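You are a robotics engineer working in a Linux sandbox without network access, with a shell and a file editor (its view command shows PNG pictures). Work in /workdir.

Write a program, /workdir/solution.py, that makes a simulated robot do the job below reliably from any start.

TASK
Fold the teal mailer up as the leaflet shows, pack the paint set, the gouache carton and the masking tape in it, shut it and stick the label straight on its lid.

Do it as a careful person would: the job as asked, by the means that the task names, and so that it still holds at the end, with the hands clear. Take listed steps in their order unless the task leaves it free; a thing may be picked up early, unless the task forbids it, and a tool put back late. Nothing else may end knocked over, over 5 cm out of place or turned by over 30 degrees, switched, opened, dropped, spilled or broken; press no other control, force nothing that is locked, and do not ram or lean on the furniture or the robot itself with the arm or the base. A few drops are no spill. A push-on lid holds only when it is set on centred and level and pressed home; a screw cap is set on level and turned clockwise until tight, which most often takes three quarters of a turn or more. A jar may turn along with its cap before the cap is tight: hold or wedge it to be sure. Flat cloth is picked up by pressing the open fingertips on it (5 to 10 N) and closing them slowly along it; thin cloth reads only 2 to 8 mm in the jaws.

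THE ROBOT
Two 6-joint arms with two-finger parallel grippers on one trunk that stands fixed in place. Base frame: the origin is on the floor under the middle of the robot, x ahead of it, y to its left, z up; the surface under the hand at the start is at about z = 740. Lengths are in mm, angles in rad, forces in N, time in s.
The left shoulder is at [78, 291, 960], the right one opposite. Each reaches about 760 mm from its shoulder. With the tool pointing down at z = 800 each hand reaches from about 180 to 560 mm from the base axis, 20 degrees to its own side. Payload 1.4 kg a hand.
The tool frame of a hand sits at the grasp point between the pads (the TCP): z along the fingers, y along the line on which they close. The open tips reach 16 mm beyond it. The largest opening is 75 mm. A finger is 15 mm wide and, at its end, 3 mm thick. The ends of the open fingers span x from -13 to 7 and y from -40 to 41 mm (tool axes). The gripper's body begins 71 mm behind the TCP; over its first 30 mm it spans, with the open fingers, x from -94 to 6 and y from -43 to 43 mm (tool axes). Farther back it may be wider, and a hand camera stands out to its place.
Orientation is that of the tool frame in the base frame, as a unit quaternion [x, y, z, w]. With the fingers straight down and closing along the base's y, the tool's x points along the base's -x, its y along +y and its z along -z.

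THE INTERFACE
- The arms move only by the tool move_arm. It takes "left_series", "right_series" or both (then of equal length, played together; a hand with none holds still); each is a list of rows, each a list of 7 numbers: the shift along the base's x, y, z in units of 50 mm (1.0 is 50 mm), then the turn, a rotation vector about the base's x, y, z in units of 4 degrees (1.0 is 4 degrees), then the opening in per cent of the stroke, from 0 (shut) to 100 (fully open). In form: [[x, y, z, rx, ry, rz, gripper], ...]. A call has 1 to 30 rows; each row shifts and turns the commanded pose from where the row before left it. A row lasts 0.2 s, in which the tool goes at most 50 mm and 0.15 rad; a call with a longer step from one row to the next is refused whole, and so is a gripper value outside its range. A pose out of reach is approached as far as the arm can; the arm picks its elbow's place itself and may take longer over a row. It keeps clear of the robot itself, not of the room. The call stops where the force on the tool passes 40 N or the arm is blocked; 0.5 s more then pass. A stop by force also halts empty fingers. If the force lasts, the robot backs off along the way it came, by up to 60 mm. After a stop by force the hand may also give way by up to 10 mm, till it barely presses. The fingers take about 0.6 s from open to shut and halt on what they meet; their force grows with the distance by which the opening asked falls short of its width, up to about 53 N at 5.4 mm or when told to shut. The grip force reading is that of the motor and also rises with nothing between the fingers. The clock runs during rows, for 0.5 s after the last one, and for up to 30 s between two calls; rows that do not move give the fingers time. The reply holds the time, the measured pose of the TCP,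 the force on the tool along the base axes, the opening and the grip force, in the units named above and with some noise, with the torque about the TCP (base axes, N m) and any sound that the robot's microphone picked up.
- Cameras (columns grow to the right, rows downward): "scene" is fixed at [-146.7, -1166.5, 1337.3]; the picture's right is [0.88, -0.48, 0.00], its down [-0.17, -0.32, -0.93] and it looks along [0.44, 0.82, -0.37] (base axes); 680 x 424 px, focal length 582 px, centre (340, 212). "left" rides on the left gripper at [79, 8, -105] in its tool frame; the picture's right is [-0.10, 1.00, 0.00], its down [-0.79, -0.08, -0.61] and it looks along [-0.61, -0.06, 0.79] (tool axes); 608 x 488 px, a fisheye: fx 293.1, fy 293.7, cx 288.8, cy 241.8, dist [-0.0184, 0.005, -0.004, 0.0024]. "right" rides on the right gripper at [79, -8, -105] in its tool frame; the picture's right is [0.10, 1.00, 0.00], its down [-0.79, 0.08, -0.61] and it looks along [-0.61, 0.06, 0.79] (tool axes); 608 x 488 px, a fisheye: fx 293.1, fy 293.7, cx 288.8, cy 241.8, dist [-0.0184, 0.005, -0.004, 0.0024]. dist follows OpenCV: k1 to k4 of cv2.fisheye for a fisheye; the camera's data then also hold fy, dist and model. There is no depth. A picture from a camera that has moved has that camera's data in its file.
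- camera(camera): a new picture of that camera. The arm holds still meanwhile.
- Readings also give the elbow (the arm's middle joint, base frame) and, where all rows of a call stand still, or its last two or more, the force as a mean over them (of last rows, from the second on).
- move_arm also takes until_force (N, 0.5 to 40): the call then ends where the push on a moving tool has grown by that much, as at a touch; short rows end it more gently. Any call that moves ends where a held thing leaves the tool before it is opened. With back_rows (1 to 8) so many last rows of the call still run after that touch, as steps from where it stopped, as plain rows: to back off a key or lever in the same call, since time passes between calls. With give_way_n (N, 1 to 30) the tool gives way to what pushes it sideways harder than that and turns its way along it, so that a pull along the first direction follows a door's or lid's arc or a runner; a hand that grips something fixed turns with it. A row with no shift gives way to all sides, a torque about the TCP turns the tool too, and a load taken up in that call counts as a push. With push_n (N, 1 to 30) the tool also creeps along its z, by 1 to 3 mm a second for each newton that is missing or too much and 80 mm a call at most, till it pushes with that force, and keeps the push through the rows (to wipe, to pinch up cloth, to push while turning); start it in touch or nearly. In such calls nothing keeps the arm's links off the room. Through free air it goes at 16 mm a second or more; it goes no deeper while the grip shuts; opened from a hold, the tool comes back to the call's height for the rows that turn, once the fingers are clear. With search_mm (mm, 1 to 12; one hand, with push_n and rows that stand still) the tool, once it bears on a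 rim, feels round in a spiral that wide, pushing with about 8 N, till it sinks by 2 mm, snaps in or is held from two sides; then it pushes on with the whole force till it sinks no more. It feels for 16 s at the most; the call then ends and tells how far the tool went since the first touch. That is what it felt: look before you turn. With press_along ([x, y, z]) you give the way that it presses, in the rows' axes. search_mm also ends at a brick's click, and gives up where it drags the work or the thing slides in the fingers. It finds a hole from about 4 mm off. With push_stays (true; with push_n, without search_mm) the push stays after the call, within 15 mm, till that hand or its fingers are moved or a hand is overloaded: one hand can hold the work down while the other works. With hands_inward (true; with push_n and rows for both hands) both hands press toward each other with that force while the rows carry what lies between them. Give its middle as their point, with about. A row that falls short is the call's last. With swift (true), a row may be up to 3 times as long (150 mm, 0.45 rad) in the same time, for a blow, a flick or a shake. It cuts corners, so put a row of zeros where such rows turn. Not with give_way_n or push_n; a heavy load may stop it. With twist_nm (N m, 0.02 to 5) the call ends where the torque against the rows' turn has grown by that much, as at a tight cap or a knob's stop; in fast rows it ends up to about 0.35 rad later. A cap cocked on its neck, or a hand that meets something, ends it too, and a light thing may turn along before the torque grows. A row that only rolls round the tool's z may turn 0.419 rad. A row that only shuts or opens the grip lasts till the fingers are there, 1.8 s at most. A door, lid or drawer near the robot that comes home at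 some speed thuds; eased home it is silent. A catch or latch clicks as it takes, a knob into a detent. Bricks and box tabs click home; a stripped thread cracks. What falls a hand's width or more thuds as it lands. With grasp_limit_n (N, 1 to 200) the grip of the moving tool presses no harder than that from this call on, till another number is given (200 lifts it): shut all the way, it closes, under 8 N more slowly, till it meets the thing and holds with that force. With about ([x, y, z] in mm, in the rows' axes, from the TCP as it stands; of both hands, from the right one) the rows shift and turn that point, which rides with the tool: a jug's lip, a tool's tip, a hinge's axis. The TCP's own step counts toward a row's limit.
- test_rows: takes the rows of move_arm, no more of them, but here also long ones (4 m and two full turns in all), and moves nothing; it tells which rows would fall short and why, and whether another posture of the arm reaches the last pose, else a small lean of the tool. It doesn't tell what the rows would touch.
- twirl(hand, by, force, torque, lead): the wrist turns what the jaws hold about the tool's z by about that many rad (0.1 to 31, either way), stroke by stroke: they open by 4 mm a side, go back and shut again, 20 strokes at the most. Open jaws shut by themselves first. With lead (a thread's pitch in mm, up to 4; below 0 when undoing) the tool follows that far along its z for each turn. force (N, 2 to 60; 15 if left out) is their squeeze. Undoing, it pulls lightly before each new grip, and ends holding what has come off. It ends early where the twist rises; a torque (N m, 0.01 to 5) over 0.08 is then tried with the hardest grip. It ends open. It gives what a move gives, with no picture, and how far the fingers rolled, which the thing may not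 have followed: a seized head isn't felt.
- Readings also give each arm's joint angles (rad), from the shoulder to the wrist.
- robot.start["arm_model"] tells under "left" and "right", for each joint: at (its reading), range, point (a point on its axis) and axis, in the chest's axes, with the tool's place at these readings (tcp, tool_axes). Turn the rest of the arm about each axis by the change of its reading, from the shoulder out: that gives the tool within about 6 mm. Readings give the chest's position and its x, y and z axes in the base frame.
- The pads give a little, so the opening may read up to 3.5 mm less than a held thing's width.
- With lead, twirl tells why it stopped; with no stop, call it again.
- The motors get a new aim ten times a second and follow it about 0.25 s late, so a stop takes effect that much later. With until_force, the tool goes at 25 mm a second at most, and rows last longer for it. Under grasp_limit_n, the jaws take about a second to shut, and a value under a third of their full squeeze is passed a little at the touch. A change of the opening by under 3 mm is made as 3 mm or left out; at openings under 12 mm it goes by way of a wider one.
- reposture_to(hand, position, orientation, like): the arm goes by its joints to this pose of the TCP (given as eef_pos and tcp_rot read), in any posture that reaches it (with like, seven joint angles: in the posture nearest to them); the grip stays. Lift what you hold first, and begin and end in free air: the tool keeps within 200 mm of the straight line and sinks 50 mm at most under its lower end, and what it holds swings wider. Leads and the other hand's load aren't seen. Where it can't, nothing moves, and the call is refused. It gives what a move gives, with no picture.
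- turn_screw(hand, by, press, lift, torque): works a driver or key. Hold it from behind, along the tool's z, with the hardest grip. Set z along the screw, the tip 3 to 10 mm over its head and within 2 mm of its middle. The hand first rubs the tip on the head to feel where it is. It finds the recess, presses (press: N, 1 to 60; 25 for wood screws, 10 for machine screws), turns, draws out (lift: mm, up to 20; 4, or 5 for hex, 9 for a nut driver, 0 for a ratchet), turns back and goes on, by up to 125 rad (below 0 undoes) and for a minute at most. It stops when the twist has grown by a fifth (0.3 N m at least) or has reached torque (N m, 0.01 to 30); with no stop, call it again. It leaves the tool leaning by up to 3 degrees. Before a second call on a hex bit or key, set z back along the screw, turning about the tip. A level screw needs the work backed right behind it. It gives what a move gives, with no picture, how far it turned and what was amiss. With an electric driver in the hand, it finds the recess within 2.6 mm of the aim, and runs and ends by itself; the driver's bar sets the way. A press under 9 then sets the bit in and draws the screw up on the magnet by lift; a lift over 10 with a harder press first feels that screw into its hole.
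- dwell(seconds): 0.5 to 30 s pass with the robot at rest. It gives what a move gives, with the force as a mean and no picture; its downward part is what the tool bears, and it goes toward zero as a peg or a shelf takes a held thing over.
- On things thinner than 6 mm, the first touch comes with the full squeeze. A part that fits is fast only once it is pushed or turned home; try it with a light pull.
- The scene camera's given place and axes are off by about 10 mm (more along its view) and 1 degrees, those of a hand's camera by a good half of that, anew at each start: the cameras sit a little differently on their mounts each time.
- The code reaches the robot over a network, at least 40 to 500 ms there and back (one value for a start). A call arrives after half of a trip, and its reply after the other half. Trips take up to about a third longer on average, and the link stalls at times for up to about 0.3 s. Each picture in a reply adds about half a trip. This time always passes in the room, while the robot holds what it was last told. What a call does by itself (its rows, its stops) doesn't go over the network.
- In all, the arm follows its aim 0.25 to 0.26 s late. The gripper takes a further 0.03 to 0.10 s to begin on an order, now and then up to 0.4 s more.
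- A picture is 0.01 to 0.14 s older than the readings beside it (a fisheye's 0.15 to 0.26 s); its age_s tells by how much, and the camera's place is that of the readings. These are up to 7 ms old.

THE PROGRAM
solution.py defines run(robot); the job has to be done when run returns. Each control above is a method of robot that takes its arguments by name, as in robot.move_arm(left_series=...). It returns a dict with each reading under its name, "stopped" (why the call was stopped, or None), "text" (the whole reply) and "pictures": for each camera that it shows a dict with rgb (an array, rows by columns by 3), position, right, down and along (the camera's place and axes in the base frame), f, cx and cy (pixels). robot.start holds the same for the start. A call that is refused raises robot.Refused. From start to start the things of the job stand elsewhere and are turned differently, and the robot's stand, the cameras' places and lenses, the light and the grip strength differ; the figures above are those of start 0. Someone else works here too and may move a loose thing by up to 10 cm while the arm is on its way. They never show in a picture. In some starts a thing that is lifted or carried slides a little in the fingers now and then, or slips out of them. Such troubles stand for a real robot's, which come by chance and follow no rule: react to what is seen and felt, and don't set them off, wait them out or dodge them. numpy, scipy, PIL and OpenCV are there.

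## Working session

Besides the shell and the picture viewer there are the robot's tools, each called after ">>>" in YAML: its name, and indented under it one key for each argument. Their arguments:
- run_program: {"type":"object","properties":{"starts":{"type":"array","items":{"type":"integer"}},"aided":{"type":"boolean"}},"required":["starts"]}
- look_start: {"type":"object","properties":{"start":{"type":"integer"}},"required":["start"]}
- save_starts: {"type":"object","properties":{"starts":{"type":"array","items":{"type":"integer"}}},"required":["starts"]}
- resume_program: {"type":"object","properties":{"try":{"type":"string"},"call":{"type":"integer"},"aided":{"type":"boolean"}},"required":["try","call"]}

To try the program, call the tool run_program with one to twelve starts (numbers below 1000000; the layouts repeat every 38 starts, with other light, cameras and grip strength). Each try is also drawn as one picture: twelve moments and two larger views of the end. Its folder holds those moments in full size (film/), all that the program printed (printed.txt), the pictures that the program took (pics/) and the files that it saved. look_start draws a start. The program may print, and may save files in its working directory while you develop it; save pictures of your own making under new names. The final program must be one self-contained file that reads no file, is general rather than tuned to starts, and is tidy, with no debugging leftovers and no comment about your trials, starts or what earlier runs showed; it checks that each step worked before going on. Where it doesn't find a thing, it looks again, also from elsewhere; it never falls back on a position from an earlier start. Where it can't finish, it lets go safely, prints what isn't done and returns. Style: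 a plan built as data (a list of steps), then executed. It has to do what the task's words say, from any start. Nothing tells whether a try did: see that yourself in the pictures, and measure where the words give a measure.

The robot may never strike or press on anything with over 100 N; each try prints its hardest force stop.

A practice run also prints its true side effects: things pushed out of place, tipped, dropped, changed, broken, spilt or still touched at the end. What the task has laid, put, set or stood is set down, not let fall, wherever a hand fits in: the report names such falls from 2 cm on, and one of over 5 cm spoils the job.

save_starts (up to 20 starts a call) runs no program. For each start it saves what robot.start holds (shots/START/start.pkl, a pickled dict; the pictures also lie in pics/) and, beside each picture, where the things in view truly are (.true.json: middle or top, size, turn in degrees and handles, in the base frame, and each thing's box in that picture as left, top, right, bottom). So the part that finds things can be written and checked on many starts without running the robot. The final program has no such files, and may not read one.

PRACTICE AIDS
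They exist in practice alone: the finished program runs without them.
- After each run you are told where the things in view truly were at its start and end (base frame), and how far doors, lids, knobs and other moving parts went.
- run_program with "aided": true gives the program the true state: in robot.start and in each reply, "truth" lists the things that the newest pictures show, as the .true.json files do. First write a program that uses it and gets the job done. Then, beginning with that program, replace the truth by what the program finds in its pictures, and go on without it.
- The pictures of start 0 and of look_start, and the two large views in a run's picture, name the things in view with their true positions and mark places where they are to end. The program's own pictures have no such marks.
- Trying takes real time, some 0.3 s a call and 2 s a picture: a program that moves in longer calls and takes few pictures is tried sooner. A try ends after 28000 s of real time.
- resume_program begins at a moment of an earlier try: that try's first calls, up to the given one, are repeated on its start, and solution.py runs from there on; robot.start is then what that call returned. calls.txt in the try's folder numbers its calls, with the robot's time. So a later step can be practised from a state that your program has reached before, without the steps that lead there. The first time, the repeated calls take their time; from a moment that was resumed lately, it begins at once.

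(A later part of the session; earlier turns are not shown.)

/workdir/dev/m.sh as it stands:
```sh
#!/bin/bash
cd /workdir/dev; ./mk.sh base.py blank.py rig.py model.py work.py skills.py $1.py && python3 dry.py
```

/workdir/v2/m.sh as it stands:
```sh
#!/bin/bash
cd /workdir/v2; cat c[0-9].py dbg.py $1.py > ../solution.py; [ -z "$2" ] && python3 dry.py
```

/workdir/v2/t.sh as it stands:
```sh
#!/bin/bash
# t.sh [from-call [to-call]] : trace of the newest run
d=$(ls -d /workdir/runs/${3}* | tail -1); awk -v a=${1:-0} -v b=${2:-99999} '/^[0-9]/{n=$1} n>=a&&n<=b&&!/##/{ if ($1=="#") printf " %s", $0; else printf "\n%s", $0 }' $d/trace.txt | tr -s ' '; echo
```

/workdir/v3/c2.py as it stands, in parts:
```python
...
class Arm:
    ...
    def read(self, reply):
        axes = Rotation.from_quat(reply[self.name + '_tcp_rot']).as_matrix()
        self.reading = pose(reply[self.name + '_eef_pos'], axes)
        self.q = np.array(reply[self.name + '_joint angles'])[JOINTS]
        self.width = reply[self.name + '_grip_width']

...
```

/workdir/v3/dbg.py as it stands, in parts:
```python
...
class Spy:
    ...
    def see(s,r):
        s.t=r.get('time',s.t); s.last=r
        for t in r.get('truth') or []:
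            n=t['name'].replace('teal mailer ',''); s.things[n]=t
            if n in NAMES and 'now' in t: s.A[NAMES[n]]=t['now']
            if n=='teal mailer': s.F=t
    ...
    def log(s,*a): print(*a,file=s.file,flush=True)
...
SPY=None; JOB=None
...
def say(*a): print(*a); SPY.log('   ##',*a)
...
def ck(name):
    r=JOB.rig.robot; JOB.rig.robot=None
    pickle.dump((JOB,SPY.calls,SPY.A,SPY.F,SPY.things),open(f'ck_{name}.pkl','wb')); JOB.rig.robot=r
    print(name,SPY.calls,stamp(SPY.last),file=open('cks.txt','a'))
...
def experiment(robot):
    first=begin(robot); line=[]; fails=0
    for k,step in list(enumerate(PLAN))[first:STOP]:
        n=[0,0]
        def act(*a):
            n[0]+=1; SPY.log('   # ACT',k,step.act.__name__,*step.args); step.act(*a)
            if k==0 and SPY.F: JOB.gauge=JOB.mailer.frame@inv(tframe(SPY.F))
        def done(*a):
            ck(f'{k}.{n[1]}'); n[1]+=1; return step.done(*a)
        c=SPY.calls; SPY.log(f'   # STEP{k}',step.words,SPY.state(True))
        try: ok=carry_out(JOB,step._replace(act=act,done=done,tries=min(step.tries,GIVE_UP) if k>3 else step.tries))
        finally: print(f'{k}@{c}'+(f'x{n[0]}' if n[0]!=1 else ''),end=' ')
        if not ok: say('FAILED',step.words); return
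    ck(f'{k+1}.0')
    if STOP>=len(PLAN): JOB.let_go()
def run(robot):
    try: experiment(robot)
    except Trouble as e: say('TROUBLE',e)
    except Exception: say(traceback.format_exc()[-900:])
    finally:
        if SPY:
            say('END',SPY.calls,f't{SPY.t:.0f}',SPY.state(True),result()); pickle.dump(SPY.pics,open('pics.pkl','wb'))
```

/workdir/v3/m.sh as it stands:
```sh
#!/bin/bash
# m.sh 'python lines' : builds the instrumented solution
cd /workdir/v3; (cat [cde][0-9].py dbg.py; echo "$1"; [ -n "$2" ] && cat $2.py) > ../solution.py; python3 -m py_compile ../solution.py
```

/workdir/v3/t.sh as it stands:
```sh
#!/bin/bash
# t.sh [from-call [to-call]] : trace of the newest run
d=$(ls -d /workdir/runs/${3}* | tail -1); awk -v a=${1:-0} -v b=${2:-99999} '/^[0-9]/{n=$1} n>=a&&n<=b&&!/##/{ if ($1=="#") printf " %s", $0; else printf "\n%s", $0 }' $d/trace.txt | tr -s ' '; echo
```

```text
truly, at the end (base frame, mm): teal mailer middle [394.0, -16.0, 741.0], turned 136.0 degrees; paint set middle [321.0, 427.0, 750.0], turned -54.0 degrees; teal mailer inside top [391.0, -19.0, 743.0], turned 136.0 degrees; gouache carton middle [379.0, 329.0, 751.0], turned -147.0 degrees; masking tape middle [209.0, 277.0, 749.0], turned 74.0 degrees; label middle [456.0, -259.0, 815.0], turned -112.0 degrees; teal mailer back wall middle [335.0, -76.0, 741.0], turned to -0.0 degrees (shut 90.0, open 0.0); teal mailer front wall middle [452.0, 44.0, 741.0], turned to 0.0 degrees (shut 90.0, open 0.0); teal mailer left outer wall middle [481.0, -100.0, 741.0], turned to -0.0 degrees (shut 90.0, open 0.0); teal mailer right outer wall middle [307.0, 68.0, 741.0], turned to -0.0 degrees (shut 90.0, open 0.0); teal mailer left back ear middle [418.0, -155.0, 741.0], turned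 to 0.0 degrees (shut 90.0, open 0.0); teal mailer right back ear middle [254.0, 5.0, 741.0], turned to 0.0 degrees (shut 90.0, open 0.0); teal mailer left front ear middle [534.0, -37.0, 741.0], turned to -0.0 degrees (shut 90.0, open 0.0); teal mailer left wall top middle [503.0, -122.0, 741.0], turned to 0.0 degrees (shut 90.0, open 0.0); teal mailer right front ear middle [369.0, 123.0, 741.0], turned to -0.0 degrees (shut 90.0, open 0.0); teal mailer right wall top middle [285.0, 90.0, 741.0], turned to 0.0 degrees (shut 90.0, open 0.0)
truly, parts that move: teal mailer back wall turns from 90 (shut) to 0 (open) degrees: -0 at the start, -0 to -0 on the way, -0 at the end; teal mailer lid turns from 90 (shut) to 0 (open) degrees: -0 at the start, -0 to -0 on the way, -0 at the end; teal mailer right back ear turns from 90 (shut) to 0 (open) degrees: 0 at the start, 0 to 0 on the way, 0 at the end; teal mailer right lid wing turns from 90 (shut) to 0 (open) degrees: 0 at the start, 0 to 0 on the way, 0 at the end; teal mailer left back ear turns from 90 (shut) to 0 (open) degrees: 0 at the start, 0 to 0 on the way, 0 at the end; teal mailer left lid wing turns from 90 (shut) to 0 (open) degrees: 0 at the start, 0 to 0 on the way, 0 at the end; teal mailer right outer wall turns from 90 (shut) to 0 (open) degrees: -0 at the start, -0 to -0 on the way, -0 at the end; teal mailer tuck flap turns from 90 (shut) to 0 (open) degrees: -0 at the start, -0 to -0 on the way, -0 at the end
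0@0 y", line 2013, in experiment
    try: ok=carry_out(JOB,step._replace(act=act,done=done,tries=min(step.tries,GIVE_UP) if k>3 else step.tries))
            ~~~~~~~~~^^^^^^^^^^^^^^^^^^^^^^^^^^^^^^^^^^^^^^^^^^^^^^^^^^^^^^^^^^^^^^^^^^^^^^^^^^^^^^^^^^^^^^^^^^^
  File "solution.py", line 1825, in carry_out
    if step.done(job, *step.args):
       ~~~~~~~~~^^^^^^^^^^^^^^^^^
  File "solution.py", line 2011, in done
    ck(f'{k}.{n[1]}'); n[1]+=1; return step.done(*a)
    ~~^^^^^^^^^^^^^^^
  File "solution.py", line 1967, in ck
    print(name,SPY.calls,stamp(SPY.last),file=open('cks.txt','a'))
                         ~~~~~^^^^^^^^^^
  File "solution.py", line 1968, in stamp
    def stamp(r): return '_'.join(f'{v:.2f}' for v in [*r['left_joint angles'],*r['right_joint angles'],r['time']])
                                                        ~^^^^^^^^^^^^^^^^^^^^^
KeyError: 'left_joint angles'

END 42 t108 @=(394,-16,741,136,0) paint=360,-268,-10,z10,t0 gouac=250,-238,77,z11,t0 maski=337,-82,-62,z9,t0 label=-213,132,-68,z75,t0

start 0: the program ran to its end; ended at 112 s after 42 calls; force stops 0; side effects: none; picture: runs/127_start0/film.png
truly, at the start (base frame, mm): teal mailer middle [474.0, -78.0, 741.0], turned -129.0 degrees; paint set middle [401.0, 197.0, 750.0], turned 83.0 degrees; teal mailer inside top [477.0, -80.0, 743.0], turned -129.0 degrees; gouache carton middle [494.0, 246.0, 751.0], turned 84.0 degrees; masking tape middle [643.0, 205.0, 749.0], turned 25.0 degrees; label middle [513.0, -452.0, 815.0], turned -80.0 degrees; teal mailer right front ear middle [338.0, -115.0, 741.0], turned to -0.0 degrees (shut 90.0, open 0.0); teal mailer right wall top middle [379.0, -196.0, 741.0], turned to 0.0 degrees (shut 90.0, open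 0.0); teal mailer right inner wall middle [360.0, -220.0, 741.0], turned to 0.0 degrees (shut 90.0, open 0.0); teal mailer right outer wall middle [399.0, -172.0, 741.0], turned to -0.0 degrees (shut 90.0, open 0.0); teal mailer front wall middle [409.0, -25.0, 741.0], turned to 0.0 degrees (shut 90.0, open 0.0); teal mailer right back ear middle [467.0, -219.0, 741.0], turned to 0.0 degrees (shut 90.0, open 0.0); teal mailer back wall middle [540.0, -130.0, 741.0], turned to -0.0 degrees (shut 90.0, open 0.0); teal mailer left front ear middle [482.0, 64.0, 741.0], turned to -0.0 degrees (shut 90.0, open 0.0); teal mailer right lid wing middle [541.0, -262.0, 741.0], turned to 0.0 degrees (shut 90.0, open 0.0); teal mailer left outer wall middle [550.0, 17.0, 741.0], turned to -0.0 degrees (shut 90.0, open 0.0)
truly, at the end (base frame, mm): teal mailer middle [474.0, -78.0, 741.0], turned -129.0 degrees; paint set middle [401.0, 197.0, 750.0], turned 83.0 degrees; teal mailer inside top [477.0, -80.0, 743.0], turned -129.0 degrees; gouache carton middle [494.0, 246.0, 751.0], turned 84.0 degrees; masking tape middle [643.0, 205.0, 749.0], turned 25.0 degrees; label middle [513.0, -452.0, 815.0], turned -80.0 degrees; teal mailer back wall middle [540.0, -130.0, 741.0], turned to -0.0 degrees (shut 90.0, open 0.0); teal mailer front wall middle [409.0, -25.0, 741.0], turned to 0.0 degrees (shut 90.0, open 0.0); teal mailer right outer wall middle [399.0, -172.0, 741.0], turned to -0.0 degrees (shut 90.0, open 0.0); teal mailer right back ear middle [467.0, -219.0, 741.0], turned to 0.0 degrees (shut 90.0, open 0.0); teal mailer right front ear middle [338.0, -115.0, 741.0], turned to -0.0 degrees (shut 90.0, open 0.0); teal mailer left outer wall middle [550.0, 17.0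, 741.0], turned to -0.0 degrees (shut 90.0, open 0.0); teal mailer right wall top middle [379.0, -196.0, 741.0], turned to 0.0 degrees (shut 90.0, open 0.0); teal mailer left back ear middle [611.0, -40.0, 741.0], turned to 0.0 degrees (shut 90.0, open 0.0); teal mailer left front ear middle [482.0, 64.0, 741.0], turned to -0.0 degrees (shut 90.0, open 0.0); teal mailer left wall top middle [569.0, 41.0, 741.0], turned to 0.0 degrees (shut 90.0, open 0.0)
truly, parts that move: teal mailer right front ear turns from 90 (shut) to 0 (open) degrees: -0 at the start, -0 to -0 on the way, -0 at the end; teal mailer right wall top turns from 90 (shut) to 0 (open) degrees: 0 at the start, 0 to 0 on the way, 0 at the end; teal mailer right inner wall turns from 90 (shut) to 0 (open) degrees: 0 at the start, 0 to 0 on the way, 0 at the end; teal mailer right outer wall turns from 90 (shut) to 0 (open) degrees: -0 at the start, -0 to -0 on the way, -0 at the end; teal mailer front wall turns from 90 (shut) to 0 (open) degrees: 0 at the start, 0 to 0 on the way, 0 at the end; teal mailer right back ear turns from 90 (shut) to 0 (open) degrees: 0 at the start, 0 to 0 on the way, 0 at the end; teal mailer back wall turns from 90 (shut) to 0 (open) degrees: -0 at the start, -0 to -0 on the way, -0 at the end; teal mailer left front ear turns from 90 (shut) to 0 (open) degrees: -0 at the start, -0 to -0 on the way, -0 at the end
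0@0 y", line 2013, in experiment
    try: ok=carry_out(JOB,step._replace(act=act,done=done,tries=min(step.tries,GIVE_UP) if k>3 else step.tries))
            ~~~~~~~~~^^^^^^^^^^^^^^^^^^^^^^^^^^^^^^^^^^^^^^^^^^^^^^^^^^^^^^^^^^^^^^^^^^^^^^^^^^^^^^^^^^^^^^^^^^^
  File "solution.py", line 1825, in carry_out
    if step.done(job, *step.args):
       ~~~~~~~~~^^^^^^^^^^^^^^^^^
  File "solution.py", line 2011, in done
    ck(f'{k}.{n[1]}'); n[1]+=1; return step.done(*a)
    ~~^^^^^^^^^^^^^^^
  File "solution.py", line 1967, in ck
    print(name,SPY.calls,stamp(SPY.last),file=open('cks.txt','a'))
                         ~~~~~^^^^^^^^^^
  File "solution.py", line 1968, in stamp
    def stamp(r): return '_'.join(f'{v:.2f}' for v in [*r['left_joint angles'],*r['right_joint angles'],r['time']])
                                                        ~^^^^^^^^^^^^^^^^^^^^^
KeyError: 'left_joint angles'

END 42 t112 @=(474,-78,741,-129,0) paint=-168,-230,32,z10,t0 gouac=-264,-188,33,z11,t0 maski=-326,-47,-26,z9,t0 label=266,266,49,z75,t0

start 25: the program ran to its end; ended at 111 s after 42 calls; force stops 0; side effects: none; picture: runs/127_start25/film.png
truly, at the start (base frame, mm): teal mailer middle [396.0, -217.0, 741.0], turned -11.0 degrees; paint set middle [268.0, 50.0, 750.0], turned -64.0 degrees; teal mailer inside top [397.0, -213.0, 743.0], turned -11.0 degrees; gouache carton middle [402.0, 289.0, 751.0], turned 156.0 degrees; masking tape middle [500.0, 178.0, 749.0], turned -20.0 degrees; label middle [446.0, -528.0, 815.0], turned -53.0 degrees; teal mailer front wall middle [380.0, -300.0, 741.0], turned to 0.0 degrees (shut 90.0, open 0.0); teal mailer left front ear middle [267.0, -276.0, 741.0], turned to -0.0 degrees (shut 90.0, open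 0.0); teal mailer left lid wing middle [328.0, -33.0, 741.0], turned to 0.0 degrees (shut 90.0, open 0.0); teal mailer left outer wall middle [277.0, -194.0, 741.0], turned to -0.0 degrees (shut 90.0, open 0.0); teal mailer left wall top middle [247.0, -188.0, 741.0], turned to -0.0 degrees (shut 90.0, open 0.0); teal mailer back wall middle [412.0, -135.0, 741.0], turned to -0.0 degrees (shut 90.0, open 0.0); teal mailer left inner wall middle [217.0, -182.0, 741.0], turned to -0.0 degrees (shut 90.0, open 0.0); teal mailer left back ear middle [300.0, -114.0, 741.0], turned to 0.0 degrees (shut 90.0, open 0.0); teal mailer right front ear middle [493.0, -321.0, 741.0], turned to -0.0 degrees (shut 90.0, open 0.0); teal mailer tuck flap middle [444.0, 23.0, 741.0], turned to -0.0 degrees (shut 90.0, open 0.0)
truly, at the end (base frame, mm): teal mailer middle [396.0, -217.0, 741.0], turned -11.0 degrees; paint set middle [268.0, 50.0, 750.0], turned -64.0 degrees; teal mailer inside top [397.0, -213.0, 743.0], turned -11.0 degrees; gouache carton middle [402.0, 289.0, 751.0], turned 156.0 degrees; masking tape middle [500.0, 178.0, 749.0], turned -20.0 degrees; label middle [446.0, -528.0, 815.0], turned -53.0 degrees; teal mailer back wall middle [412.0, -135.0, 741.0], turned to -0.0 degrees (shut 90.0, open 0.0); teal mailer lid middle [428.0, -54.0, 741.0], turned to -0.0 degrees (shut 90.0, open 0.0); teal mailer right back ear middle [525.0, -159.0, 741.0], turned to 0.0 degrees (shut 90.0, open 0.0); teal mailer right lid wing middle [529.0, -73.0, 741.0], turned to 0.0 degrees (shut 90.0, open 0.0); teal mailer left lid wing middle [328.0, -33.0, 741.0], turned to 0.0 degrees (shut 90.0, open 0.0); teal mailer left back ear middle [300.0, -114.0, 741.0], turned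 to 0.0 degrees (shut 90.0, open 0.0); teal mailer tuck flap middle [444.0, 23.0, 741.0], turned to -0.0 degrees (shut 90.0, open 0.0); teal mailer right outer wall middle [515.0, -241.0, 741.0], turned to -0.0 degrees (shut 90.0, open 0.0); teal mailer left outer wall middle [277.0, -194.0, 741.0], turned to -0.0 degrees (shut 90.0, open 0.0); teal mailer right wall top middle [545.0, -247.0, 741.0], turned to 0.0 degrees (shut 90.0, open 0.0)
truly, parts that move: teal mailer front wall turns from 90 (shut) to 0 (open) degrees: 0 at the start, 0 to 0 on the way, 0 at the end; teal mailer left front ear turns from 90 (shut) to 0 (open) degrees: -0 at the start, -0 to -0 on the way, -0 at the end; teal mailer left lid wing turns from 90 (shut) to 0 (open) degrees: 0 at the start, 0 to 0 on the way, 0 at the end; teal mailer left outer wall turns from 90 (shut) to 0 (open) degrees: -0 at the start, -0 to -0 on the way, -0 at the end; teal mailer left wall top turns from 90 (shut) to 0 (open) degrees: -0 at the start, -0 to -0 on the way, -0 at the end; teal mailer back wall turns from 90 (shut) to 0 (open) degrees: -0 at the start, -0 to -0 on the way, -0 at the end; teal mailer left inner wall turns from 90 (shut) to 0 (open) degrees: -0 at the start, -0 to -0 on the way, -0 at the end; teal mailer left back ear turns from 90 (shut) to 0 (open) degrees: 0 at the start, 0 to 0 on the way, 0 at the end
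0@0 y", line 2013, in experiment
    try: ok=carry_out(JOB,step._replace(act=act,done=done,tries=min(step.tries,GIVE_UP) if k>3 else step.tries))
            ~~~~~~~~~^^^^^^^^^^^^^^^^^^^^^^^^^^^^^^^^^^^^^^^^^^^^^^^^^^^^^^^^^^^^^^^^^^^^^^^^^^^^^^^^^^^^^^^^^^^
  File "solution.py", line 1825, in carry_out
    if step.done(job, *step.args):
       ~~~~~~~~~^^^^^^^^^^^^^^^^^
  File "solution.py", line 2011, in done
    ck(f'{k}.{n[1]}'); n[1]+=1; return step.done(*a)
    ~~^^^^^^^^^^^^^^^
  File "solution.py", line 1967, in ck
    print(name,SPY.calls,stamp(SPY.last),file=open('cks.txt','a'))
                         ~~~~~^^^^^^^^^^
  File "solution.py", line 1968, in stamp
    def stamp(r): return '_'.join(f'{v:.2f}' for v in [*r['left_joint angles'],*r['right_joint angles'],r['time']])
                                                        ~^^^^^^^^^^^^^^^^^^^^^
KeyError: 'left_joint angles'

END 42 t111 @=(396,-217,741,-11,0) paint=-177,238,-53,z10,t0 gouac=-91,498,-13,z11,t0 maski=27,408,-9,z9,t0 label=108,-296,-42,z75,t0

start 16: the program ran to its end; ended at 108 s after 42 calls; force stops 0; side effects: none; picture: runs/127_start16/film.png
truly, at the start (base frame, mm): teal mailer middle [471.0, -18.0, 741.0], turned -116.0 degrees; paint set middle [502.0, 371.0, 750.0], turned 42.0 degrees; teal mailer inside top [474.0, -20.0, 743.0], turned -116.0 degrees; gouache carton middle [622.0, 232.0, 751.0], turned -58.0 degrees; masking tape middle [371.0, 413.0, 749.0], turned -160.0 degrees; label middle [517.0, -345.0, 815.0], turned -63.0 degrees; teal mailer right front ear middle [346.0, -85.0, 741.0], turned to -0.0 degrees (shut 90.0, open 0.0); teal mailer right outer wall middle [417.0, -127.0, 741.0], turned to -0.0 degrees (shut 90.0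, open 0.0); teal mailer right wall top middle [403.0, -155.0, 741.0], turned to 0.0 degrees (shut 90.0, open 0.0); teal mailer front wall middle [396.0, 19.0, 741.0], turned to 0.0 degrees (shut 90.0, open 0.0); teal mailer right inner wall middle [390.0, -182.0, 741.0], turned to 0.0 degrees (shut 90.0, open 0.0); teal mailer right back ear middle [494.0, -158.0, 741.0], turned to 0.0 degrees (shut 90.0, open 0.0); teal mailer back wall middle [546.0, -56.0, 741.0], turned to -0.0 degrees (shut 90.0, open 0.0); teal mailer left front ear middle [447.0, 121.0, 741.0], turned to -0.0 degrees (shut 90.0, open 0.0); teal mailer left outer wall middle [524.0, 90.0, 741.0], turned to -0.0 degrees (shut 90.0, open 0.0); teal mailer right lid wing middle [576.0, -184.0, 741.0], turned to 0.0 degrees (shut 90.0, open 0.0)
truly, at the end (base frame, mm): teal mailer middle [471.0, -18.0, 741.0], turned -116.0 degrees; paint set middle [502.0, 371.0, 750.0], turned 42.0 degrees; teal mailer inside top [474.0, -20.0, 743.0], turned -116.0 degrees; gouache carton middle [622.0, 232.0, 751.0], turned -58.0 degrees; masking tape middle [371.0, 413.0, 749.0], turned -160.0 degrees; label middle [517.0, -345.0, 815.0], turned -63.0 degrees; teal mailer front wall middle [396.0, 19.0, 741.0], turned to 0.0 degrees (shut 90.0, open 0.0); teal mailer back wall middle [546.0, -56.0, 741.0], turned to -0.0 degrees (shut 90.0, open 0.0); teal mailer right outer wall middle [417.0, -127.0, 741.0], turned to -0.0 degrees (shut 90.0, open 0.0); teal mailer left outer wall middle [524.0, 90.0, 741.0], turned to -0.0 degrees (shut 90.0, open 0.0); teal mailer right front ear middle [346.0, -85.0, 741.0], turned to -0.0 degrees (shut 90.0, open 0.0); teal mailer left front ear middle [447.0, 121.0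, 741.0], turned to -0.0 degrees (shut 90.0, open 0.0); teal mailer right back ear middle [494.0, -158.0, 741.0], turned to 0.0 degrees (shut 90.0, open 0.0); teal mailer right wall top middle [403.0, -155.0, 741.0], turned to 0.0 degrees (shut 90.0, open 0.0); teal mailer left back ear middle [596.0, 48.0, 741.0], turned to 0.0 degrees (shut 90.0, open 0.0); teal mailer left wall top middle [538.0, 118.0, 741.0], turned to 0.0 degrees (shut 90.0, open 0.0)
truly, parts that move: teal mailer right front ear turns from 90 (shut) to 0 (open) degrees: -0 at the start, -0 to -0 on the way, -0 at the end; teal mailer right outer wall turns from 90 (shut) to 0 (open) degrees: -0 at the start, -0 to -0 on the way, -0 at the end; teal mailer right wall top turns from 90 (shut) to 0 (open) degrees: 0 at the start, 0 to 0 on the way, 0 at the end; teal mailer front wall turns from 90 (shut) to 0 (open) degrees: 0 at the start, 0 to 0 on the way, 0 at the end; teal mailer right inner wall turns from 90 (shut) to 0 (open) degrees: 0 at the start, 0 to 0 on the way, 0 at the end; teal mailer right back ear turns from 90 (shut) to 0 (open) degrees: 0 at the start, 0 to 0 on the way, 0 at the end; teal mailer back wall turns from 90 (shut) to 0 (open) degrees: -0 at the start, -0 to -0 on the way, -0 at the end; teal mailer left front ear turns from 90 (shut) to 0 (open) degrees: -0 at the start, -0 to -0 on the way, -0 at the end
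0@0 y", line 2013, in experiment
    try: ok=carry_out(JOB,step._replace(act=act,done=done,tries=min(step.tries,GIVE_UP) if k>3 else step.tries))
            ~~~~~~~~~^^^^^^^^^^^^^^^^^^^^^^^^^^^^^^^^^^^^^^^^^^^^^^^^^^^^^^^^^^^^^^^^^^^^^^^^^^^^^^^^^^^^^^^^^^^
  File "solution.py", line 1825, in carry_out
    if step.done(job, *step.args):
       ~~~~~~~~~^^^^^^^^^^^^^^^^^
  File "solution.py", line 2011, in done
    ck(f'{k}.{n[1]}'); n[1]+=1; return step.done(*a)
    ~~^^^^^^^^^^^^^^^
  File "solution.py", line 1967, in ck
    print(name,SPY.calls,stamp(SPY.last),file=open('cks.txt','a'))
                         ~~~~~^^^^^^^^^^
  File "solution.py", line 1968, in stamp
    def stamp(r): return '_'.join(f'{v:.2f}' for v in [*r['left_joint angles'],*r['right_joint angles'],r['time']])
                                                        ~^^^^^^^^^^^^^^^^^^^^^
KeyError: 'left_joint angles'

END 42 t108 @=(471,-18,741,-116,0) paint=-363,-143,-22,z10,t0 gouac=-291,26,58,z11,t0 maski=-344,-279,-44,z9,t0 label=274,185,53,z75,t0

start 6: the program ran to its end; ended at 106 s after 42 calls; force stops 0; side effects: none; picture: runs/127_start6/film.png
truly, at the start (base frame, mm): teal mailer middle [464.0, -103.0, 741.0], turned -171.0 degrees; paint set middle [593.0, 133.0, 750.0], turned 83.0 degrees; teal mailer inside top [464.0, -107.0, 743.0], turned -171.0 degrees; gouache carton middle [443.0, 156.0, 751.0], turned -153.0 degrees; masking tape middle [561.0, 317.0, 749.0], turned -164.0 degrees; label middle [486.0, -448.0, 815.0], turned -98.0 degrees; teal mailer right back ear middle [363.0, -203.0, 741.0], turned to 0.0 degrees (shut 90.0, open 0.0); teal mailer right outer wall middle [344.0, -122.0, 741.0], turned to -0.0 degrees (shut 90.0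, open 0.0); teal mailer right wall top middle [314.0, -127.0, 741.0], turned to 0.0 degrees (shut 90.0, open 0.0); teal mailer right lid wing middle [389.0, -285.0, 741.0], turned to 0.0 degrees (shut 90.0, open 0.0); teal mailer right inner wall middle [284.0, -131.0, 741.0], turned to 0.0 degrees (shut 90.0, open 0.0); teal mailer back wall middle [477.0, -186.0, 741.0], turned to -0.0 degrees (shut 90.0, open 0.0); teal mailer lid middle [489.0, -268.0, 741.0], turned to -0.0 degrees (shut 90.0, open 0.0); teal mailer right front ear middle [338.0, -39.0, 741.0], turned to -0.0 degrees (shut 90.0, open 0.0); teal mailer tuck flap middle [502.0, -345.0, 741.0], turned to -0.0 degrees (shut 90.0, open 0.0); teal mailer front wall middle [451.0, -20.0, 741.0], turned to 0.0 degrees (shut 90.0, open 0.0)
truly, at the end (base frame, mm): teal mailer middle [464.0, -103.0, 741.0], turned -171.0 degrees; paint set middle [593.0, 133.0, 750.0], turned 83.0 degrees; teal mailer inside top [464.0, -107.0, 743.0], turned -171.0 degrees; gouache carton middle [443.0, 156.0, 751.0], turned -153.0 degrees; masking tape middle [561.0, 317.0, 749.0], turned -164.0 degrees; label middle [486.0, -448.0, 815.0], turned -98.0 degrees; teal mailer back wall middle [477.0, -186.0, 741.0], turned to -0.0 degrees (shut 90.0, open 0.0); teal mailer front wall middle [451.0, -20.0, 741.0], turned to 0.0 degrees (shut 90.0, open 0.0); teal mailer left outer wall middle [583.0, -84.0, 741.0], turned to -0.0 degrees (shut 90.0, open 0.0); teal mailer left back ear middle [590.0, -167.0, 741.0], turned to 0.0 degrees (shut 90.0, open 0.0); teal mailer right outer wall middle [344.0, -122.0, 741.0], turned to -0.0 degrees (shut 90.0, open 0.0); teal mailer right back ear middle [363.0, -203.0,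 741.0], turned to 0.0 degrees (shut 90.0, open 0.0); teal mailer lid middle [489.0, -268.0, 741.0], turned to -0.0 degrees (shut 90.0, open 0.0); teal mailer left wall top middle [614.0, -80.0, 741.0], turned to 0.0 degrees (shut 90.0, open 0.0); teal mailer left front ear middle [564.0, -4.0, 741.0], turned to -0.0 degrees (shut 90.0, open 0.0); teal mailer right wall top middle [314.0, -127.0, 741.0], turned to 0.0 degrees (shut 90.0, open 0.0)
truly, parts that move: teal mailer right back ear turns from 90 (shut) to 0 (open) degrees: 0 at the start, 0 to 0 on the way, 0 at the end; teal mailer right outer wall turns from 90 (shut) to 0 (open) degrees: -0 at the start, -0 to -0 on the way, -0 at the end; teal mailer right wall top turns from 90 (shut) to 0 (open) degrees: 0 at the start, 0 to 0 on the way, 0 at the end; teal mailer right lid wing turns from 90 (shut) to 0 (open) degrees: 0 at the start, 0 to 0 on the way, 0 at the end; teal mailer right inner wall turns from 90 (shut) to 0 (open) degrees: 0 at the start, 0 to 0 on the way, 0 at the end; teal mailer back wall turns from 90 (shut) to 0 (open) degrees: -0 at the start, -0 to -0 on the way, -0 at the end; teal mailer lid turns from 90 (shut) to 0 (open) degrees: -0 at the start, -0 to -0 on the way, -0 at the end; teal mailer right front ear turns from 90 (shut) to 0 (open) degrees: -0 at the start, -0 to -0 on the way, -0 at the end
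0@0 y", line 2013, in experiment
    try: ok=carry_out(JOB,step._replace(act=act,done=done,tries=min(step.tries,GIVE_UP) if k>3 else step.tries))
            ~~~~~~~~~^^^^^^^^^^^^^^^^^^^^^^^^^^^^^^^^^^^^^^^^^^^^^^^^^^^^^^^^^^^^^^^^^^^^^^^^^^^^^^^^^^^^^^^^^^^
  File "solution.py", line 1825, in carry_out
    if step.done(job, *step.args):
       ~~~~~~~~~^^^^^^^^^^^^^^^^^
  File "solution.py", line 2011, in done
    ck(f'{k}.{n[1]}'); n[1]+=1; return step.done(*a)
    ~~^^^^^^^^^^^^^^^
  File "solution.py", line 1967, in ck
    print(name,SPY.calls,stamp(SPY.last),file=open('cks.txt','a'))
                         ~~~~~^^^^^^^^^^
  File "solution.py", line 1968, in stamp
    def stamp(r): return '_'.join(f'{v:.2f}' for v in [*r['left_joint angles'],*r['right_joint angles'],r['time']])
                                                        ~^^^^^^^^^^^^^^^^^^^^^
KeyError: 'left_joint angles'

END 42 t106 @=(464,-103,741,-171,0) paint=-164,-213,74,z10,t0 gouac=-20,-259,18,z11,t0 maski=-162,-400,7,z9,t0 label=32,344,73,z75,t0

start 10: the program ran to its end; ended at 119 s after 42 calls; force stops 0; side effects: none; picture: runs/127_start10/film.png
truly, at the start (base frame, mm): teal mailer middle [508.0, 29.0, 741.0], turned 75.0 degrees; paint set middle [276.0, 386.0, 750.0], turned 109.0 degrees; teal mailer inside top [504.0, 30.0, 743.0], turned 75.0 degrees; gouache carton middle [385.0, 503.0, 751.0], turned 176.0 degrees; masking tape middle [407.0, 302.0, 749.0], turned -173.0 degrees; label middle [358.0, -238.0, 815.0], turned -122.0 degrees; teal mailer left lid wing middle [319.0, -25.0, 741.0], turned to 0.0 degrees (shut 90.0, open 0.0); teal mailer tuck flap middle [271.0, 94.0, 741.0], turned to -0.0 degrees (shut 90.0, open 0.0); teal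 mailer lid middle [347.0, 73.0, 741.0], turned to -0.0 degrees (shut 90.0, open 0.0); teal mailer left back ear middle [398.0, -60.0, 741.0], turned to 0.0 degrees (shut 90.0, open 0.0); teal mailer right lid wing middle [373.0, 171.0, 741.0], turned to 0.0 degrees (shut 90.0, open 0.0); teal mailer back wall middle [427.0, 51.0, 741.0], turned to -0.0 degrees (shut 90.0, open 0.0); teal mailer right back ear middle [458.0, 161.0, 741.0], turned to 0.0 degrees (shut 90.0, open 0.0); teal mailer left outer wall middle [476.0, -88.0, 741.0], turned to -0.0 degrees (shut 90.0, open 0.0); teal mailer left wall top middle [468.0, -118.0, 741.0], turned to 0.0 degrees (shut 90.0, open 0.0); teal mailer right inner wall middle [556.0, 204.0, 741.0], turned to 0.0 degrees (shut 90.0, open 0.0)
truly, at the end (base frame, mm): teal mailer middle [508.0, 29.0, 741.0], turned 75.0 degrees; paint set middle [276.0, 386.0, 750.0], turned 109.0 degrees; teal mailer inside top [504.0, 30.0, 743.0], turned 75.0 degrees; gouache carton middle [385.0, 503.0, 751.0], turned 176.0 degrees; masking tape middle [407.0, 302.0, 749.0], turned -173.0 degrees; label middle [358.0, -238.0, 815.0], turned -122.0 degrees; teal mailer back wall middle [427.0, 51.0, 741.0], turned to -0.0 degrees (shut 90.0, open 0.0); teal mailer right back ear middle [458.0, 161.0, 741.0], turned to 0.0 degrees (shut 90.0, open 0.0); teal mailer right outer wall middle [540.0, 145.0, 741.0], turned to -0.0 degrees (shut 90.0, open 0.0); teal mailer lid middle [347.0, 73.0, 741.0], turned to -0.0 degrees (shut 90.0, open 0.0); teal mailer front wall middle [588.0, 7.0, 741.0], turned to 0.0 degrees (shut 90.0, open 0.0); teal mailer left back ear middle [398.0, -60.0, 741.0], turned to 0.0 degrees (shut 90.0, open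 0.0); teal mailer right wall top middle [548.0, 175.0, 741.0], turned to 0.0 degrees (shut 90.0, open 0.0); teal mailer right lid wing middle [373.0, 171.0, 741.0], turned to 0.0 degrees (shut 90.0, open 0.0); teal mailer left outer wall middle [476.0, -88.0, 741.0], turned to -0.0 degrees (shut 90.0, open 0.0); teal mailer right front ear middle [618.0, 118.0, 741.0], turned to -0.0 degrees (shut 90.0, open 0.0)
truly, parts that move: teal mailer left lid wing turns from 90 (shut) to 0 (open) degrees: 0 at the start, 0 to 0 on the way, 0 at the end; teal mailer tuck flap turns from 90 (shut) to 0 (open) degrees: -0 at the start, -0 to -0 on the way, -0 at the end; teal mailer lid turns from 90 (shut) to 0 (open) degrees: -0 at the start, -0 to -0 on the way, -0 at the end; teal mailer left back ear turns from 90 (shut) to 0 (open) degrees: 0 at the start, 0 to 0 on the way, 0 at the end; teal mailer right lid wing turns from 90 (shut) to 0 (open) degrees: 0 at the start, 0 to 0 on the way, 0 at the end; teal mailer back wall turns from 90 (shut) to 0 (open) degrees: -0 at the start, -0 to -0 on the way, -0 at the end; teal mailer right back ear turns from 90 (shut) to 0 (open) degrees: 0 at the start, 0 to 0 on the way, 0 at the end; teal mailer left outer wall turns from 90 (shut) to 0 (open) degrees: -0 at the start, -0 to -0 on the way, -0 at the end
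0@0 y", line 2013, in experiment
    try: ok=carry_out(JOB,step._replace(act=act,done=done,tries=min(step.tries,GIVE_UP) if k>3 else step.tries))
            ~~~~~~~~~^^^^^^^^^^^^^^^^^^^^^^^^^^^^^^^^^^^^^^^^^^^^^^^^^^^^^^^^^^^^^^^^^^^^^^^^^^^^^^^^^^^^^^^^^^^
  File "solution.py", line 1825, in carry_out
    if step.done(job, *step.args):
       ~~~~~~~~~^^^^^^^^^^^^^^^^^
  File "solution.py", line 2011, in done
    ck(f'{k}.{n[1]}'); n[1]+=1; return step.done(*a)
    ~~^^^^^^^^^^^^^^^
  File "solution.py", line 1967, in ck
    print(name,SPY.calls,stamp(SPY.last),file=open('cks.txt','a'))
                         ~~~~~^^^^^^^^^^
  File "solution.py", line 1968, in stamp
    def stamp(r): return '_'.join(f'{v:.2f}' for v in [*r['left_joint angles'],*r['right_joint angles'],r['time']])
                                                        ~^^^^^^^^^^^^^^^^^^^^^
KeyError: 'left_joint angles'

END 42 t118 @=(508,29,741,75,0) paint=285,316,34,z10,t0 gouac=426,241,-79,z11,t0 maski=238,168,-68,z9,t0 label=-297,76,-17,z75,t0
```

```bash
cd /workdir/v3 && python3 - <<'E'
s=open('dbg.py').read()
s=s.replace("s.t=r.get('time',s.t); s.last=r\n","s.t=r.get('time',s.t)\n        if 'left_joint angles' in r: s.last=r; s.moved=s.calls\n")
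s=s.replace("pickle.dump((JOB,SPY.calls,","pickle.dump((JOB,SPY.moved,").replace("print(name,SPY.calls,stamp","print(name,SPY.moved,stamp")
s=s.replace("c=SPY.calls; SPY.log(f'   # STEP","c=SPY.moved; SPY.log(f'   # STEP")
s=s.replace("except Exception: say(traceback.format_exc()[-900:])","except Exception as e: SPY.log(traceback.format_exc()); say('CRASH',repr(e)[:100])")
open('dbg.py','w').write(s)
E
./m.sh 'GIVE_UP=2'
```

```text
(no output)
```

>>> run_program:
  starts: [11,13]
  aided: true

```text
start 11: the program ran to its end; ended at 694 s after 322 calls; force stops 0; side effects: none; picture: runs/128_start11/film.png
truly, at the start (base frame, mm): teal mailer middle [424.0, 25.0, 741.0], turned -67.0 degrees; paint set middle [518.0, 330.0, 750.0], turned 20.0 degrees; teal mailer inside top [428.0, 27.0, 743.0], turned -67.0 degrees; gouache carton middle [405.0, 340.0, 751.0], turned 161.0 degrees; masking tape middle [441.0, 507.0, 749.0], turned 161.0 degrees; label middle [473.0, -305.0, 815.0], turned -85.0 degrees; teal mailer left inner wall middle [353.0, 193.0, 741.0], turned to 0.0 degrees (shut 90.0, open 0.0); sienna watercolour pan middle [393.0, -558.0, 752.0], turned -91.0 degrees; teal mailer left wall top middle [365.0, 165.0, 741.0], turned to 0.0 degrees (shut 90.0, open 0.0); teal mailer left outer wall middle [377.0, 136.0, 741.0], turned to -0.0 degrees (shut 90.0, open 0.0); lime watercolour pan middle [457.0, -557.0, 752.0], turned -84.0 degrees; rose watercolour pan middle [393.0, -603.0, 752.0], turned -90.0 degrees; teal mailer left front ear middle [303.0, 98.0, 741.0], turned to -0.0 degrees (shut 90.0, open 0.0); label feeder middle [523.0, -301.0, 777.0], turned -85.0 degrees; teal mailer left back ear middle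 [455.0, 163.0, 741.0], turned to 0.0 degrees (shut 90.0, open 0.0); grey watercolour pan middle [457.0, -605.0, 752.0], turned -93.0 degrees
truly, at the end (base frame, mm): teal mailer middle [414.0, 77.0, 741.0], turned -88.0 degrees; paint set middle [402.0, 382.0, 772.0], turned -17.0 degrees; teal mailer inside top [418.0, 77.0, 743.0], turned -88.0 degrees; gouache carton middle [398.0, 379.0, 751.0], turned 164.0 degrees; masking tape middle [441.0, 507.0, 749.0], turned 161.0 degrees; label middle [473.0, -305.0, 815.0], turned -85.0 degrees; teal mailer right inner wall middle [418.0, -34.0, 803.0], turned to 59.2 degrees (shut 90.0, open 0.0); teal mailer right wall top middle [419.0, -55.0, 784.0], turned to 39.3 degrees (shut 90.0, open 0.0); teal mailer left lid wing middle [509.0, 183.0, 842.0], turned to -0.0 degrees (shut 90.0, open 0.0); teal mailer right lid wing middle [517.0, -21.0, 842.0], turned to 0.0 degrees (shut 90.0, open 0.0); teal mailer right outer wall middle [418.0, -36.0, 761.0], turned to 45.5 degrees (shut 90.0, open 0.0); teal mailer right front ear middle [386.0, -14.0, 768.0], turned to 91.1 degrees (shut 90.0, open 0.0); teal mailer left front ear middle [378.0, 165.0, 768.0], turned to 91.3 degrees (shut 90.0, open 0.0); teal mailer left inner wall middle [406.0, 259.0, 743.0], turned to -0.0 degrees (shut 90.0, open 0.0); teal mailer left back ear middle [448.0, 169.0, 772.0], turned to 89.3 degrees (shut 90.0, open 0.0); teal mailer right back ear middle [455.0, -11.0, 772.0], turned to 90.1 degrees (shut 90.0, open 0.0)
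truly, parts that move: teal mailer left inner wall turns from 90 (shut) to 0 (open) degrees: 0 at the start, 0 to 0 on the way, -0 at the end; teal mailer left wall top turns from 90 (shut) to 0 (open) degrees: 0 at the start, 0 to 0 on the way, 0 at the end; teal mailer left outer wall turns from 90 (shut) to 0 (open) degrees: -0 at the start, -0 to 4.3 on the way, 0.9 at the end; teal mailer left front ear turns from 90 (shut) to 0 (open) degrees: -0 at the start, -76.7 to 172 on the way, 91.3 at the end; teal mailer left back ear turns from 90 (shut) to 0 (open) degrees: 0 at the start, -6.9 to 167.6 on the way, 89.3 at the end; teal mailer right front ear turns from 90 (shut) to 0 (open) degrees: -0 at the start, -76.7 to 172 on the way, 91.1 at the end; teal mailer left lid wing turns from 90 (shut) to 0 (open) degrees: 0 at the start, 0 to 0 on the way, -0 at the end; teal mailer front wall turns from 90 (shut) to 0 (open) degrees: 0 at the start, -0.1 to 160.6 on the way, 89.6 at the end
0@0 1@41 set the goods out of the way: the jaws shut to 0 mm on the paint set
2@54x3 3@93x3 4@130 5@163 6@200 7@213 8@232 9@251x2 FAILED raise and roll the right wall
END 322 t694 Ol=1 FEl=91 BEl=89 FEr=91 fr=90 ba=78 Or=46 li=-21 BEr=90 Tr=39 Ir=59 fl=-1 @=(414,77,741,-88,0) paint=-305,-1,71,z32,t0 gouac=-302,-5,72,z11,t0 maski=-429,42,69,z9,t0 label=384,46,3,z75,t0

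start 13: the program ran to its end; ended at 203 s after 96 calls; force stops 0; side effects: none; picture: runs/128_start13/film.png
truly, at the start (base frame, mm): teal mailer middle [388.0, -89.0, 741.0], turned -87.0 degrees; paint set middle [575.0, 148.0, 750.0], turned 70.0 degrees; teal mailer inside top [392.0, -88.0, 743.0], turned -87.0 degrees; gouache carton middle [302.0, 331.0, 751.0], turned -3.0 degrees; masking tape middle [435.0, 272.0, 749.0], turned -115.0 degrees; label middle [300.0, -432.0, 815.0], turned -77.0 degrees; teal mailer right outer wall middle [394.0, -209.0, 741.0], turned to -0.0 degrees (shut 90.0, open 0.0); teal mailer right front ear middle [311.0, -208.0, 741.0], turned to -0.0 degrees (shut 90.0, open 0.0); teal mailer right wall top middle [396.0, -240.0, 741.0], turned to 0.0 degrees (shut 90.0, open 0.0); teal mailer front wall middle [304.0, -93.0, 741.0], turned to 0.0 degrees (shut 90.0, open 0.0); teal mailer right inner wall middle [398.0, -271.0, 741.0], turned to 0.0 degrees (shut 90.0, open 0.0); teal mailer right back ear middle [476.0, -199.0, 741.0], turned to 0.0 degrees (shut 90.0, open 0.0); teal mailer back wall middle [472.0, -84.0, 741.0], turned to -0.0 degrees (shut 90.0, open 0.0); teal mailer left front ear middle [299.0, 22.0, 741.0], turned to -0.0 degrees (shut 90.0, open 0.0); teal mailer left outer wall middle [381.0, 32.0, 741.0], turned to -0.0 degrees (shut 90.0, open 0.0); teal mailer right lid wing middle [561.0, -181.0, 741.0], turned to 0.0 degrees (shut 90.0, open 0.0)
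truly, at the end (base frame, mm): teal mailer middle [388.0, -89.0, 741.0], turned -87.0 degrees; paint set middle [575.0, 148.0, 750.0], turned 70.0 degrees; teal mailer inside top [392.0, -88.0, 743.0], turned -87.0 degrees; gouache carton middle [302.0, 331.0, 751.0], turned -3.0 degrees; masking tape middle [435.0, 272.0, 749.0], turned -115.0 degrees; label middle [300.0, -432.0, 815.0], turned -77.0 degrees; label feeder middle [349.0, -421.0, 777.0], turned -77.0 degrees; teal mailer right front ear middle [311.0, -208.0, 741.0], turned to -0.0 degrees (shut 90.0, open 0.0); teal mailer right inner wall middle [398.0, -271.0, 741.0], turned to 0.0 degrees (shut 90.0, open 0.0); teal mailer right wall top middle [396.0, -240.0, 741.0], turned to 0.0 degrees (shut 90.0, open 0.0); teal mailer right outer wall middle [394.0, -209.0, 741.0], turned to -0.0 degrees (shut 90.0, open 0.0); teal mailer front wall middle [304.0, -93.0, 741.0], turned to 0.0 degrees (shut 90.0, open 0.0); teal mailer right back ear middle [476.0, -199.0, 741.0], turned to 0.0 degrees (shut 90.0, open 0.0); teal mailer left inner wall middle [378.0, 93.0, 741.0], turned to 0.0 degrees (shut 90.0, open 0.0); teal mailer left wall top middle [380.0, 63.0, 741.0], turned to 0.0 degrees (shut 90.0, open 0.0); teal mailer left front ear middle [299.0, 22.0, 741.0], turned to -0.0 degrees (shut 90.0, open 0.0)
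truly, parts that move: teal mailer right outer wall turns from 90 (shut) to 0 (open) degrees: -0 at the start, -0 to -0 on the way, -0 at the end; teal mailer right front ear turns from 90 (shut) to 0 (open) degrees: -0 at the start, -0 to -0 on the way, -0 at the end; teal mailer right wall top turns from 90 (shut) to 0 (open) degrees: 0 at the start, 0 to 0 on the way, 0 at the end; teal mailer front wall turns from 90 (shut) to 0 (open) degrees: 0 at the start, 0 to 0 on the way, 0 at the end; teal mailer right inner wall turns from 90 (shut) to 0 (open) degrees: 0 at the start, 0 to 0 on the way, 0 at the end; teal mailer right back ear turns from 90 (shut) to 0 (open) degrees: 0 at the start, 0 to 0 on the way, 0 at the end; teal mailer back wall turns from 90 (shut) to 0 (open) degrees: -0 at the start, -0 to -0 on the way, -0 at the end; teal mailer left front ear turns from 90 (shut) to 0 (open) degrees: -0 at the start, -0 to -0 on the way, -0 at the end
0@0 look round: not to be seen: gouache carton
look round: not to be seen: gouache carton
1@41x2 FAILED look round
END 96 t203 @=(388,-89,741,-87,0) paint=-227,199,-23,z10,t0 gouac=-424,-64,84,z11,t0 maski=-358,66,-28,z9,t0 label=338,-106,10,z75,t0
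```

```bash
cd /workdir/v3; ./t.sh 41 130 128_start11 | cut -c1-250; ./t.sh 41 70 128_start13 | cut -c1-200 | grep SPY
```

```text
41 R -21,57,88 e0,-1,0 w75 | # STEP1 look round @=(424,25,741,-67,0) # ACT 1 look_round
43 R 81,-177,277 e0,0,2 w0 | # SPY label 3,4,-0
45 R 281,-271,276 e1,1,1 w0 | 
47 R 480,-346,275 e2,-0,-0 w0 | # SPY label 1,3,-0
49 R 266,-278,205 e-1,0,0 w0 | 
50 L -141,-84,276 e-1,-1,1 w0 | # SPY gouac -5,-2,-1 # SPY paint 4,-2,-4 # SPY maski -4,2,0
52 L -348,-5,275 e-2,1,-0 w0 | # SPY gouac -4,-4,-1 # SPY maski -2,-2,-0
54 L -534,87,275 e1,1,0 w0 | # SPY paint -1,3,-1 # SPY maski 2,-2,0 # STEP2 set the goods out of the way @=(424,25,741,-67,0) # ACT 2 set_aside
56 L -296,110,68 e2,-1,1 w75 | # SPY gouac -3,-1,-2
58 L -295,107,36 e1,-1,1 w52 | 
59 L -295,108,7 e1,0,0 w52 | 
60 L -295,106,5 e1,-2,-2 w27 | 
61 L -295,108,57 e2,-0,0 w27 | 
62 L -337,116,60 e-0,-1,-2 w27 | 
63 L -336,118,20 e1,0,1 w27 | 
64 L -337,116,5 e-0,-1,-2 f0,0,-1 w27 | 
65 L -338,115,6 e-1,-3,-1 w43 | 
66 L -338,118,61 e-1,1,-1 w43 | # SPY gouac -1,-2,-1 # ACT 2 set_aside
68 L -247,203,68 e0,-1,1 w75 | # SPY paint 0,-1,1
70 L -243,206,37 e0,0,2 w75 | 
71 L -242,205,9 e1,-1,2 w75 | 
72 L -242,204,6 e1,-2,-1 w0 | 
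73 L -242,204,6 e1,-2,-1 w0 | 
74 L -242,203,4 e1,-3,-3 w25 | 
75 L -241,206,62 e2,-0,-0 w25 | 
76 L -341,-21,206 e-0,-1,1 w25 | 
77 R 266,-278,205 e-1,0,0 w0 | 
78 R 266,-278,205 e-0,0,-0 w25 | 
79 R 267,-279,259 e0,-0,-1 w25 | 
80 R 265,-279,207 e-1,-0,2 w25 | # ACT 2 set_aside
81 L -244,206,68 e-1,-0,1 w74 | # SPY paint 1,-1,-2
83 L -251,264,66 e-1,0,-1 w74 | # SPY paint 2,1,0
85 L -253,264,34 e0,-1,-1 w74 | 
86 L -252,265,9 e0,0,2 w74 | 
87 L -254,264,5 e-1,-0,-2 w54 | 
88 L -254,261,55 e-1,-4,-2 w54 | 
89 L -339,118,60 e-2,0,-2 w54 | 
90 L -338,119,29 e-1,2,10 w54 | 
91 L -337,122,28 e0,5,21 f0,0,-1 w54 | 
92 L -336,127,20 e1,10,13 w70 | 
93 L -338,119,62 e-1,1,0 w70 | # SPY paint 17,-1,1 # STEP3 lay the blank sideways @=(424,25,741,-67,0)
95 R 161,-97,203 e1,-1,1 w0 | 
96 L -178,48,202 e2,-0,0 w20 | # SEE 1,0,-0 # ACT 3 carry_blank
98 L -96,229,46 e1,-2,2 w0 | 
99 R -1,-126,40 e-1,-3,-0 w0 | 
100 L -97,226,5 e0,-4,1 f0,0,-2 w0 R -1,-125,3 e-1,-2,3 f0,0,-2 w0 | 
101 L -91,222,6 e-7,1,2 f1,-3,-2 w0 R -3,-99,3 e-3,8,3 f-1,3,-2 w0 | @=(430,29,742,-67,0)
102 L -168,-14,5 e41,25,5 f3,-1,-2 w0 R 92,-94,4 e-34,-3,4 f-3,1,-2 w0 | @=(444,-11,742,-45,0)
103 L -172,-49,5 e42,26,5 f3,-0,-2 w0 R 93,-93,4 e-32,-16,4 f-3,0,-2 w0 | @=(444,-13,742,-43,0)
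104 L -172,-48,5 e44,24,5 f3,0,-2 w0 R 93,-93,3 e-30,-25,3 f-3,-0,-2 w0 | 
105 L -175,-49,5 e44,21,5 f3,0,-2 w0 R 94,-87,3 e-26,-27,3 f-3,-0,-2 w0 | @=(450,-12,742,-42,0)
106 L -221,-46,51 e2,1,1 w0 R 139,-97,49 e-1,-1,-1 w0 | @=(457,-17,742,-40,0)
107 L -26,185,201 e0,-0,-0 w0 | 
108 R -25,-186,201 e0,-1,0 w0 | # SEE 2,-0,0 # ACT 3 carry_blank
110 L -96,230,42 e1,-0,0 w0 | 
111 R -0,-124,39 e-0,-1,-1 w0 | 
112 L -99,228,4 e-2,-3,2 f0,0,-2 w0 R -0,-125,3 e-0,-2,3 f0,0,-2 w0 | 
113 L -94,222,4 e-10,1,2 f1,-3,-2 w0 R -2,-106,3 e-2,1,3 f-1,3,-2 w0 | 
114 L -208,78,5 e49,6,5 f3,-2,-2 w0 R -0,-107,4 e-17,20,4 f-3,2,-2 w0 | @=(449,-13,741,-34,0)
115 L -229,50,5 e53,6,5 f3,-2,-2 w0 R -2,-106,4 e-13,21,4 f-3,2,-2 w0 | 
116 L -232,49,5 e53,0,5 f3,-2,-2 w0 R -3,-105,5 e-6,24,5 f-3,2,-2 w0 | 
117 L -233,50,5 e53,-5,5 f3,-2,-2 w0 R -5,-106,5 e-1,26,5 f-3,2,-2 w0 | @=(449,-13,742,-34,0)
118 L -272,71,49 e2,-0,-1 w0 R 26,-138,50 e-1,1,-0 w0 | @=(451,-15,742,-34,0)
119 L -25,184,199 e1,-1,-2 w0 | 
120 R -27,-186,202 e-1,-1,1 w0 | # SEE 1,-1,0 # ACT 3 carry_blank
122 L -94,231,41 e3,0,0 w0 | 
123 R 1,-123,38 e1,-0,-2 w0 | 
124 L -98,228,3 e-1,-3,1 f0,0,-2 w0 R -0,-124,3 e-0,-1,3 f0,0,-2 w0 | 
125 L -95,220,2 e-11,-1,1 f1,-3,-2 w0 R -4,-106,3 e-4,1,3 f-1,3,-2 w0 | 
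126 L -234,114,4 e8,14,4 f3,-2,-2 w0 R 1,-121,3 e-10,4,3 f-3,2,-2 w0 | @=(400,-12,742,-6,0)
127 L -242,97,4 e4,13,4 f3,-2,-2 w0 R 6,-124,3 e-12,3,3 f-3,2,-2 w0 | @=(397,-16,742,-2,0)
128 L -257,103,52 e1,2,2 w0 R 22,-137,50 e2,1,-0 w0 | 
129 L -25,184,200 e0,-1,-1 w0 | 
130 R -26,-187,201 e-0,-2,-0 w0 | # SEE 2,-1,-1 # STEP4 raise the front wall @=(397,-16,742,-2,0) # SEE 2,-1,-1 # ACT 4 raise_front
45 R 248,-118,275 e2,0,-0 w0 | # SPY label 1,2,-1
47 R 458,-119,274 e1,0,-1 w0 | # SPY label -1,2,-0
50 L -211,-81,275 e1,2,-1 w0 | # SPY maski -3,3,-0
52 L -435,-81,277 e-2,0,2 w0 | # SPY maski -7,2,0
54 L -645,-61,275 e-2,-2,0 w0 | # SPY maski -7,-8,-0
56 L -535,45,256 e1,-0,0 w0 | # SPY maski -5,-3,-0
58 L -314,43,256 e2,-0,1 w0 | # SPY paint 2,-2,-1 # SPY maski -3,1,-0
60 L -143,35,255 e3,0,0 w0 | # SPY paint 3,-5,-1 # SPY maski -2,3,0
```

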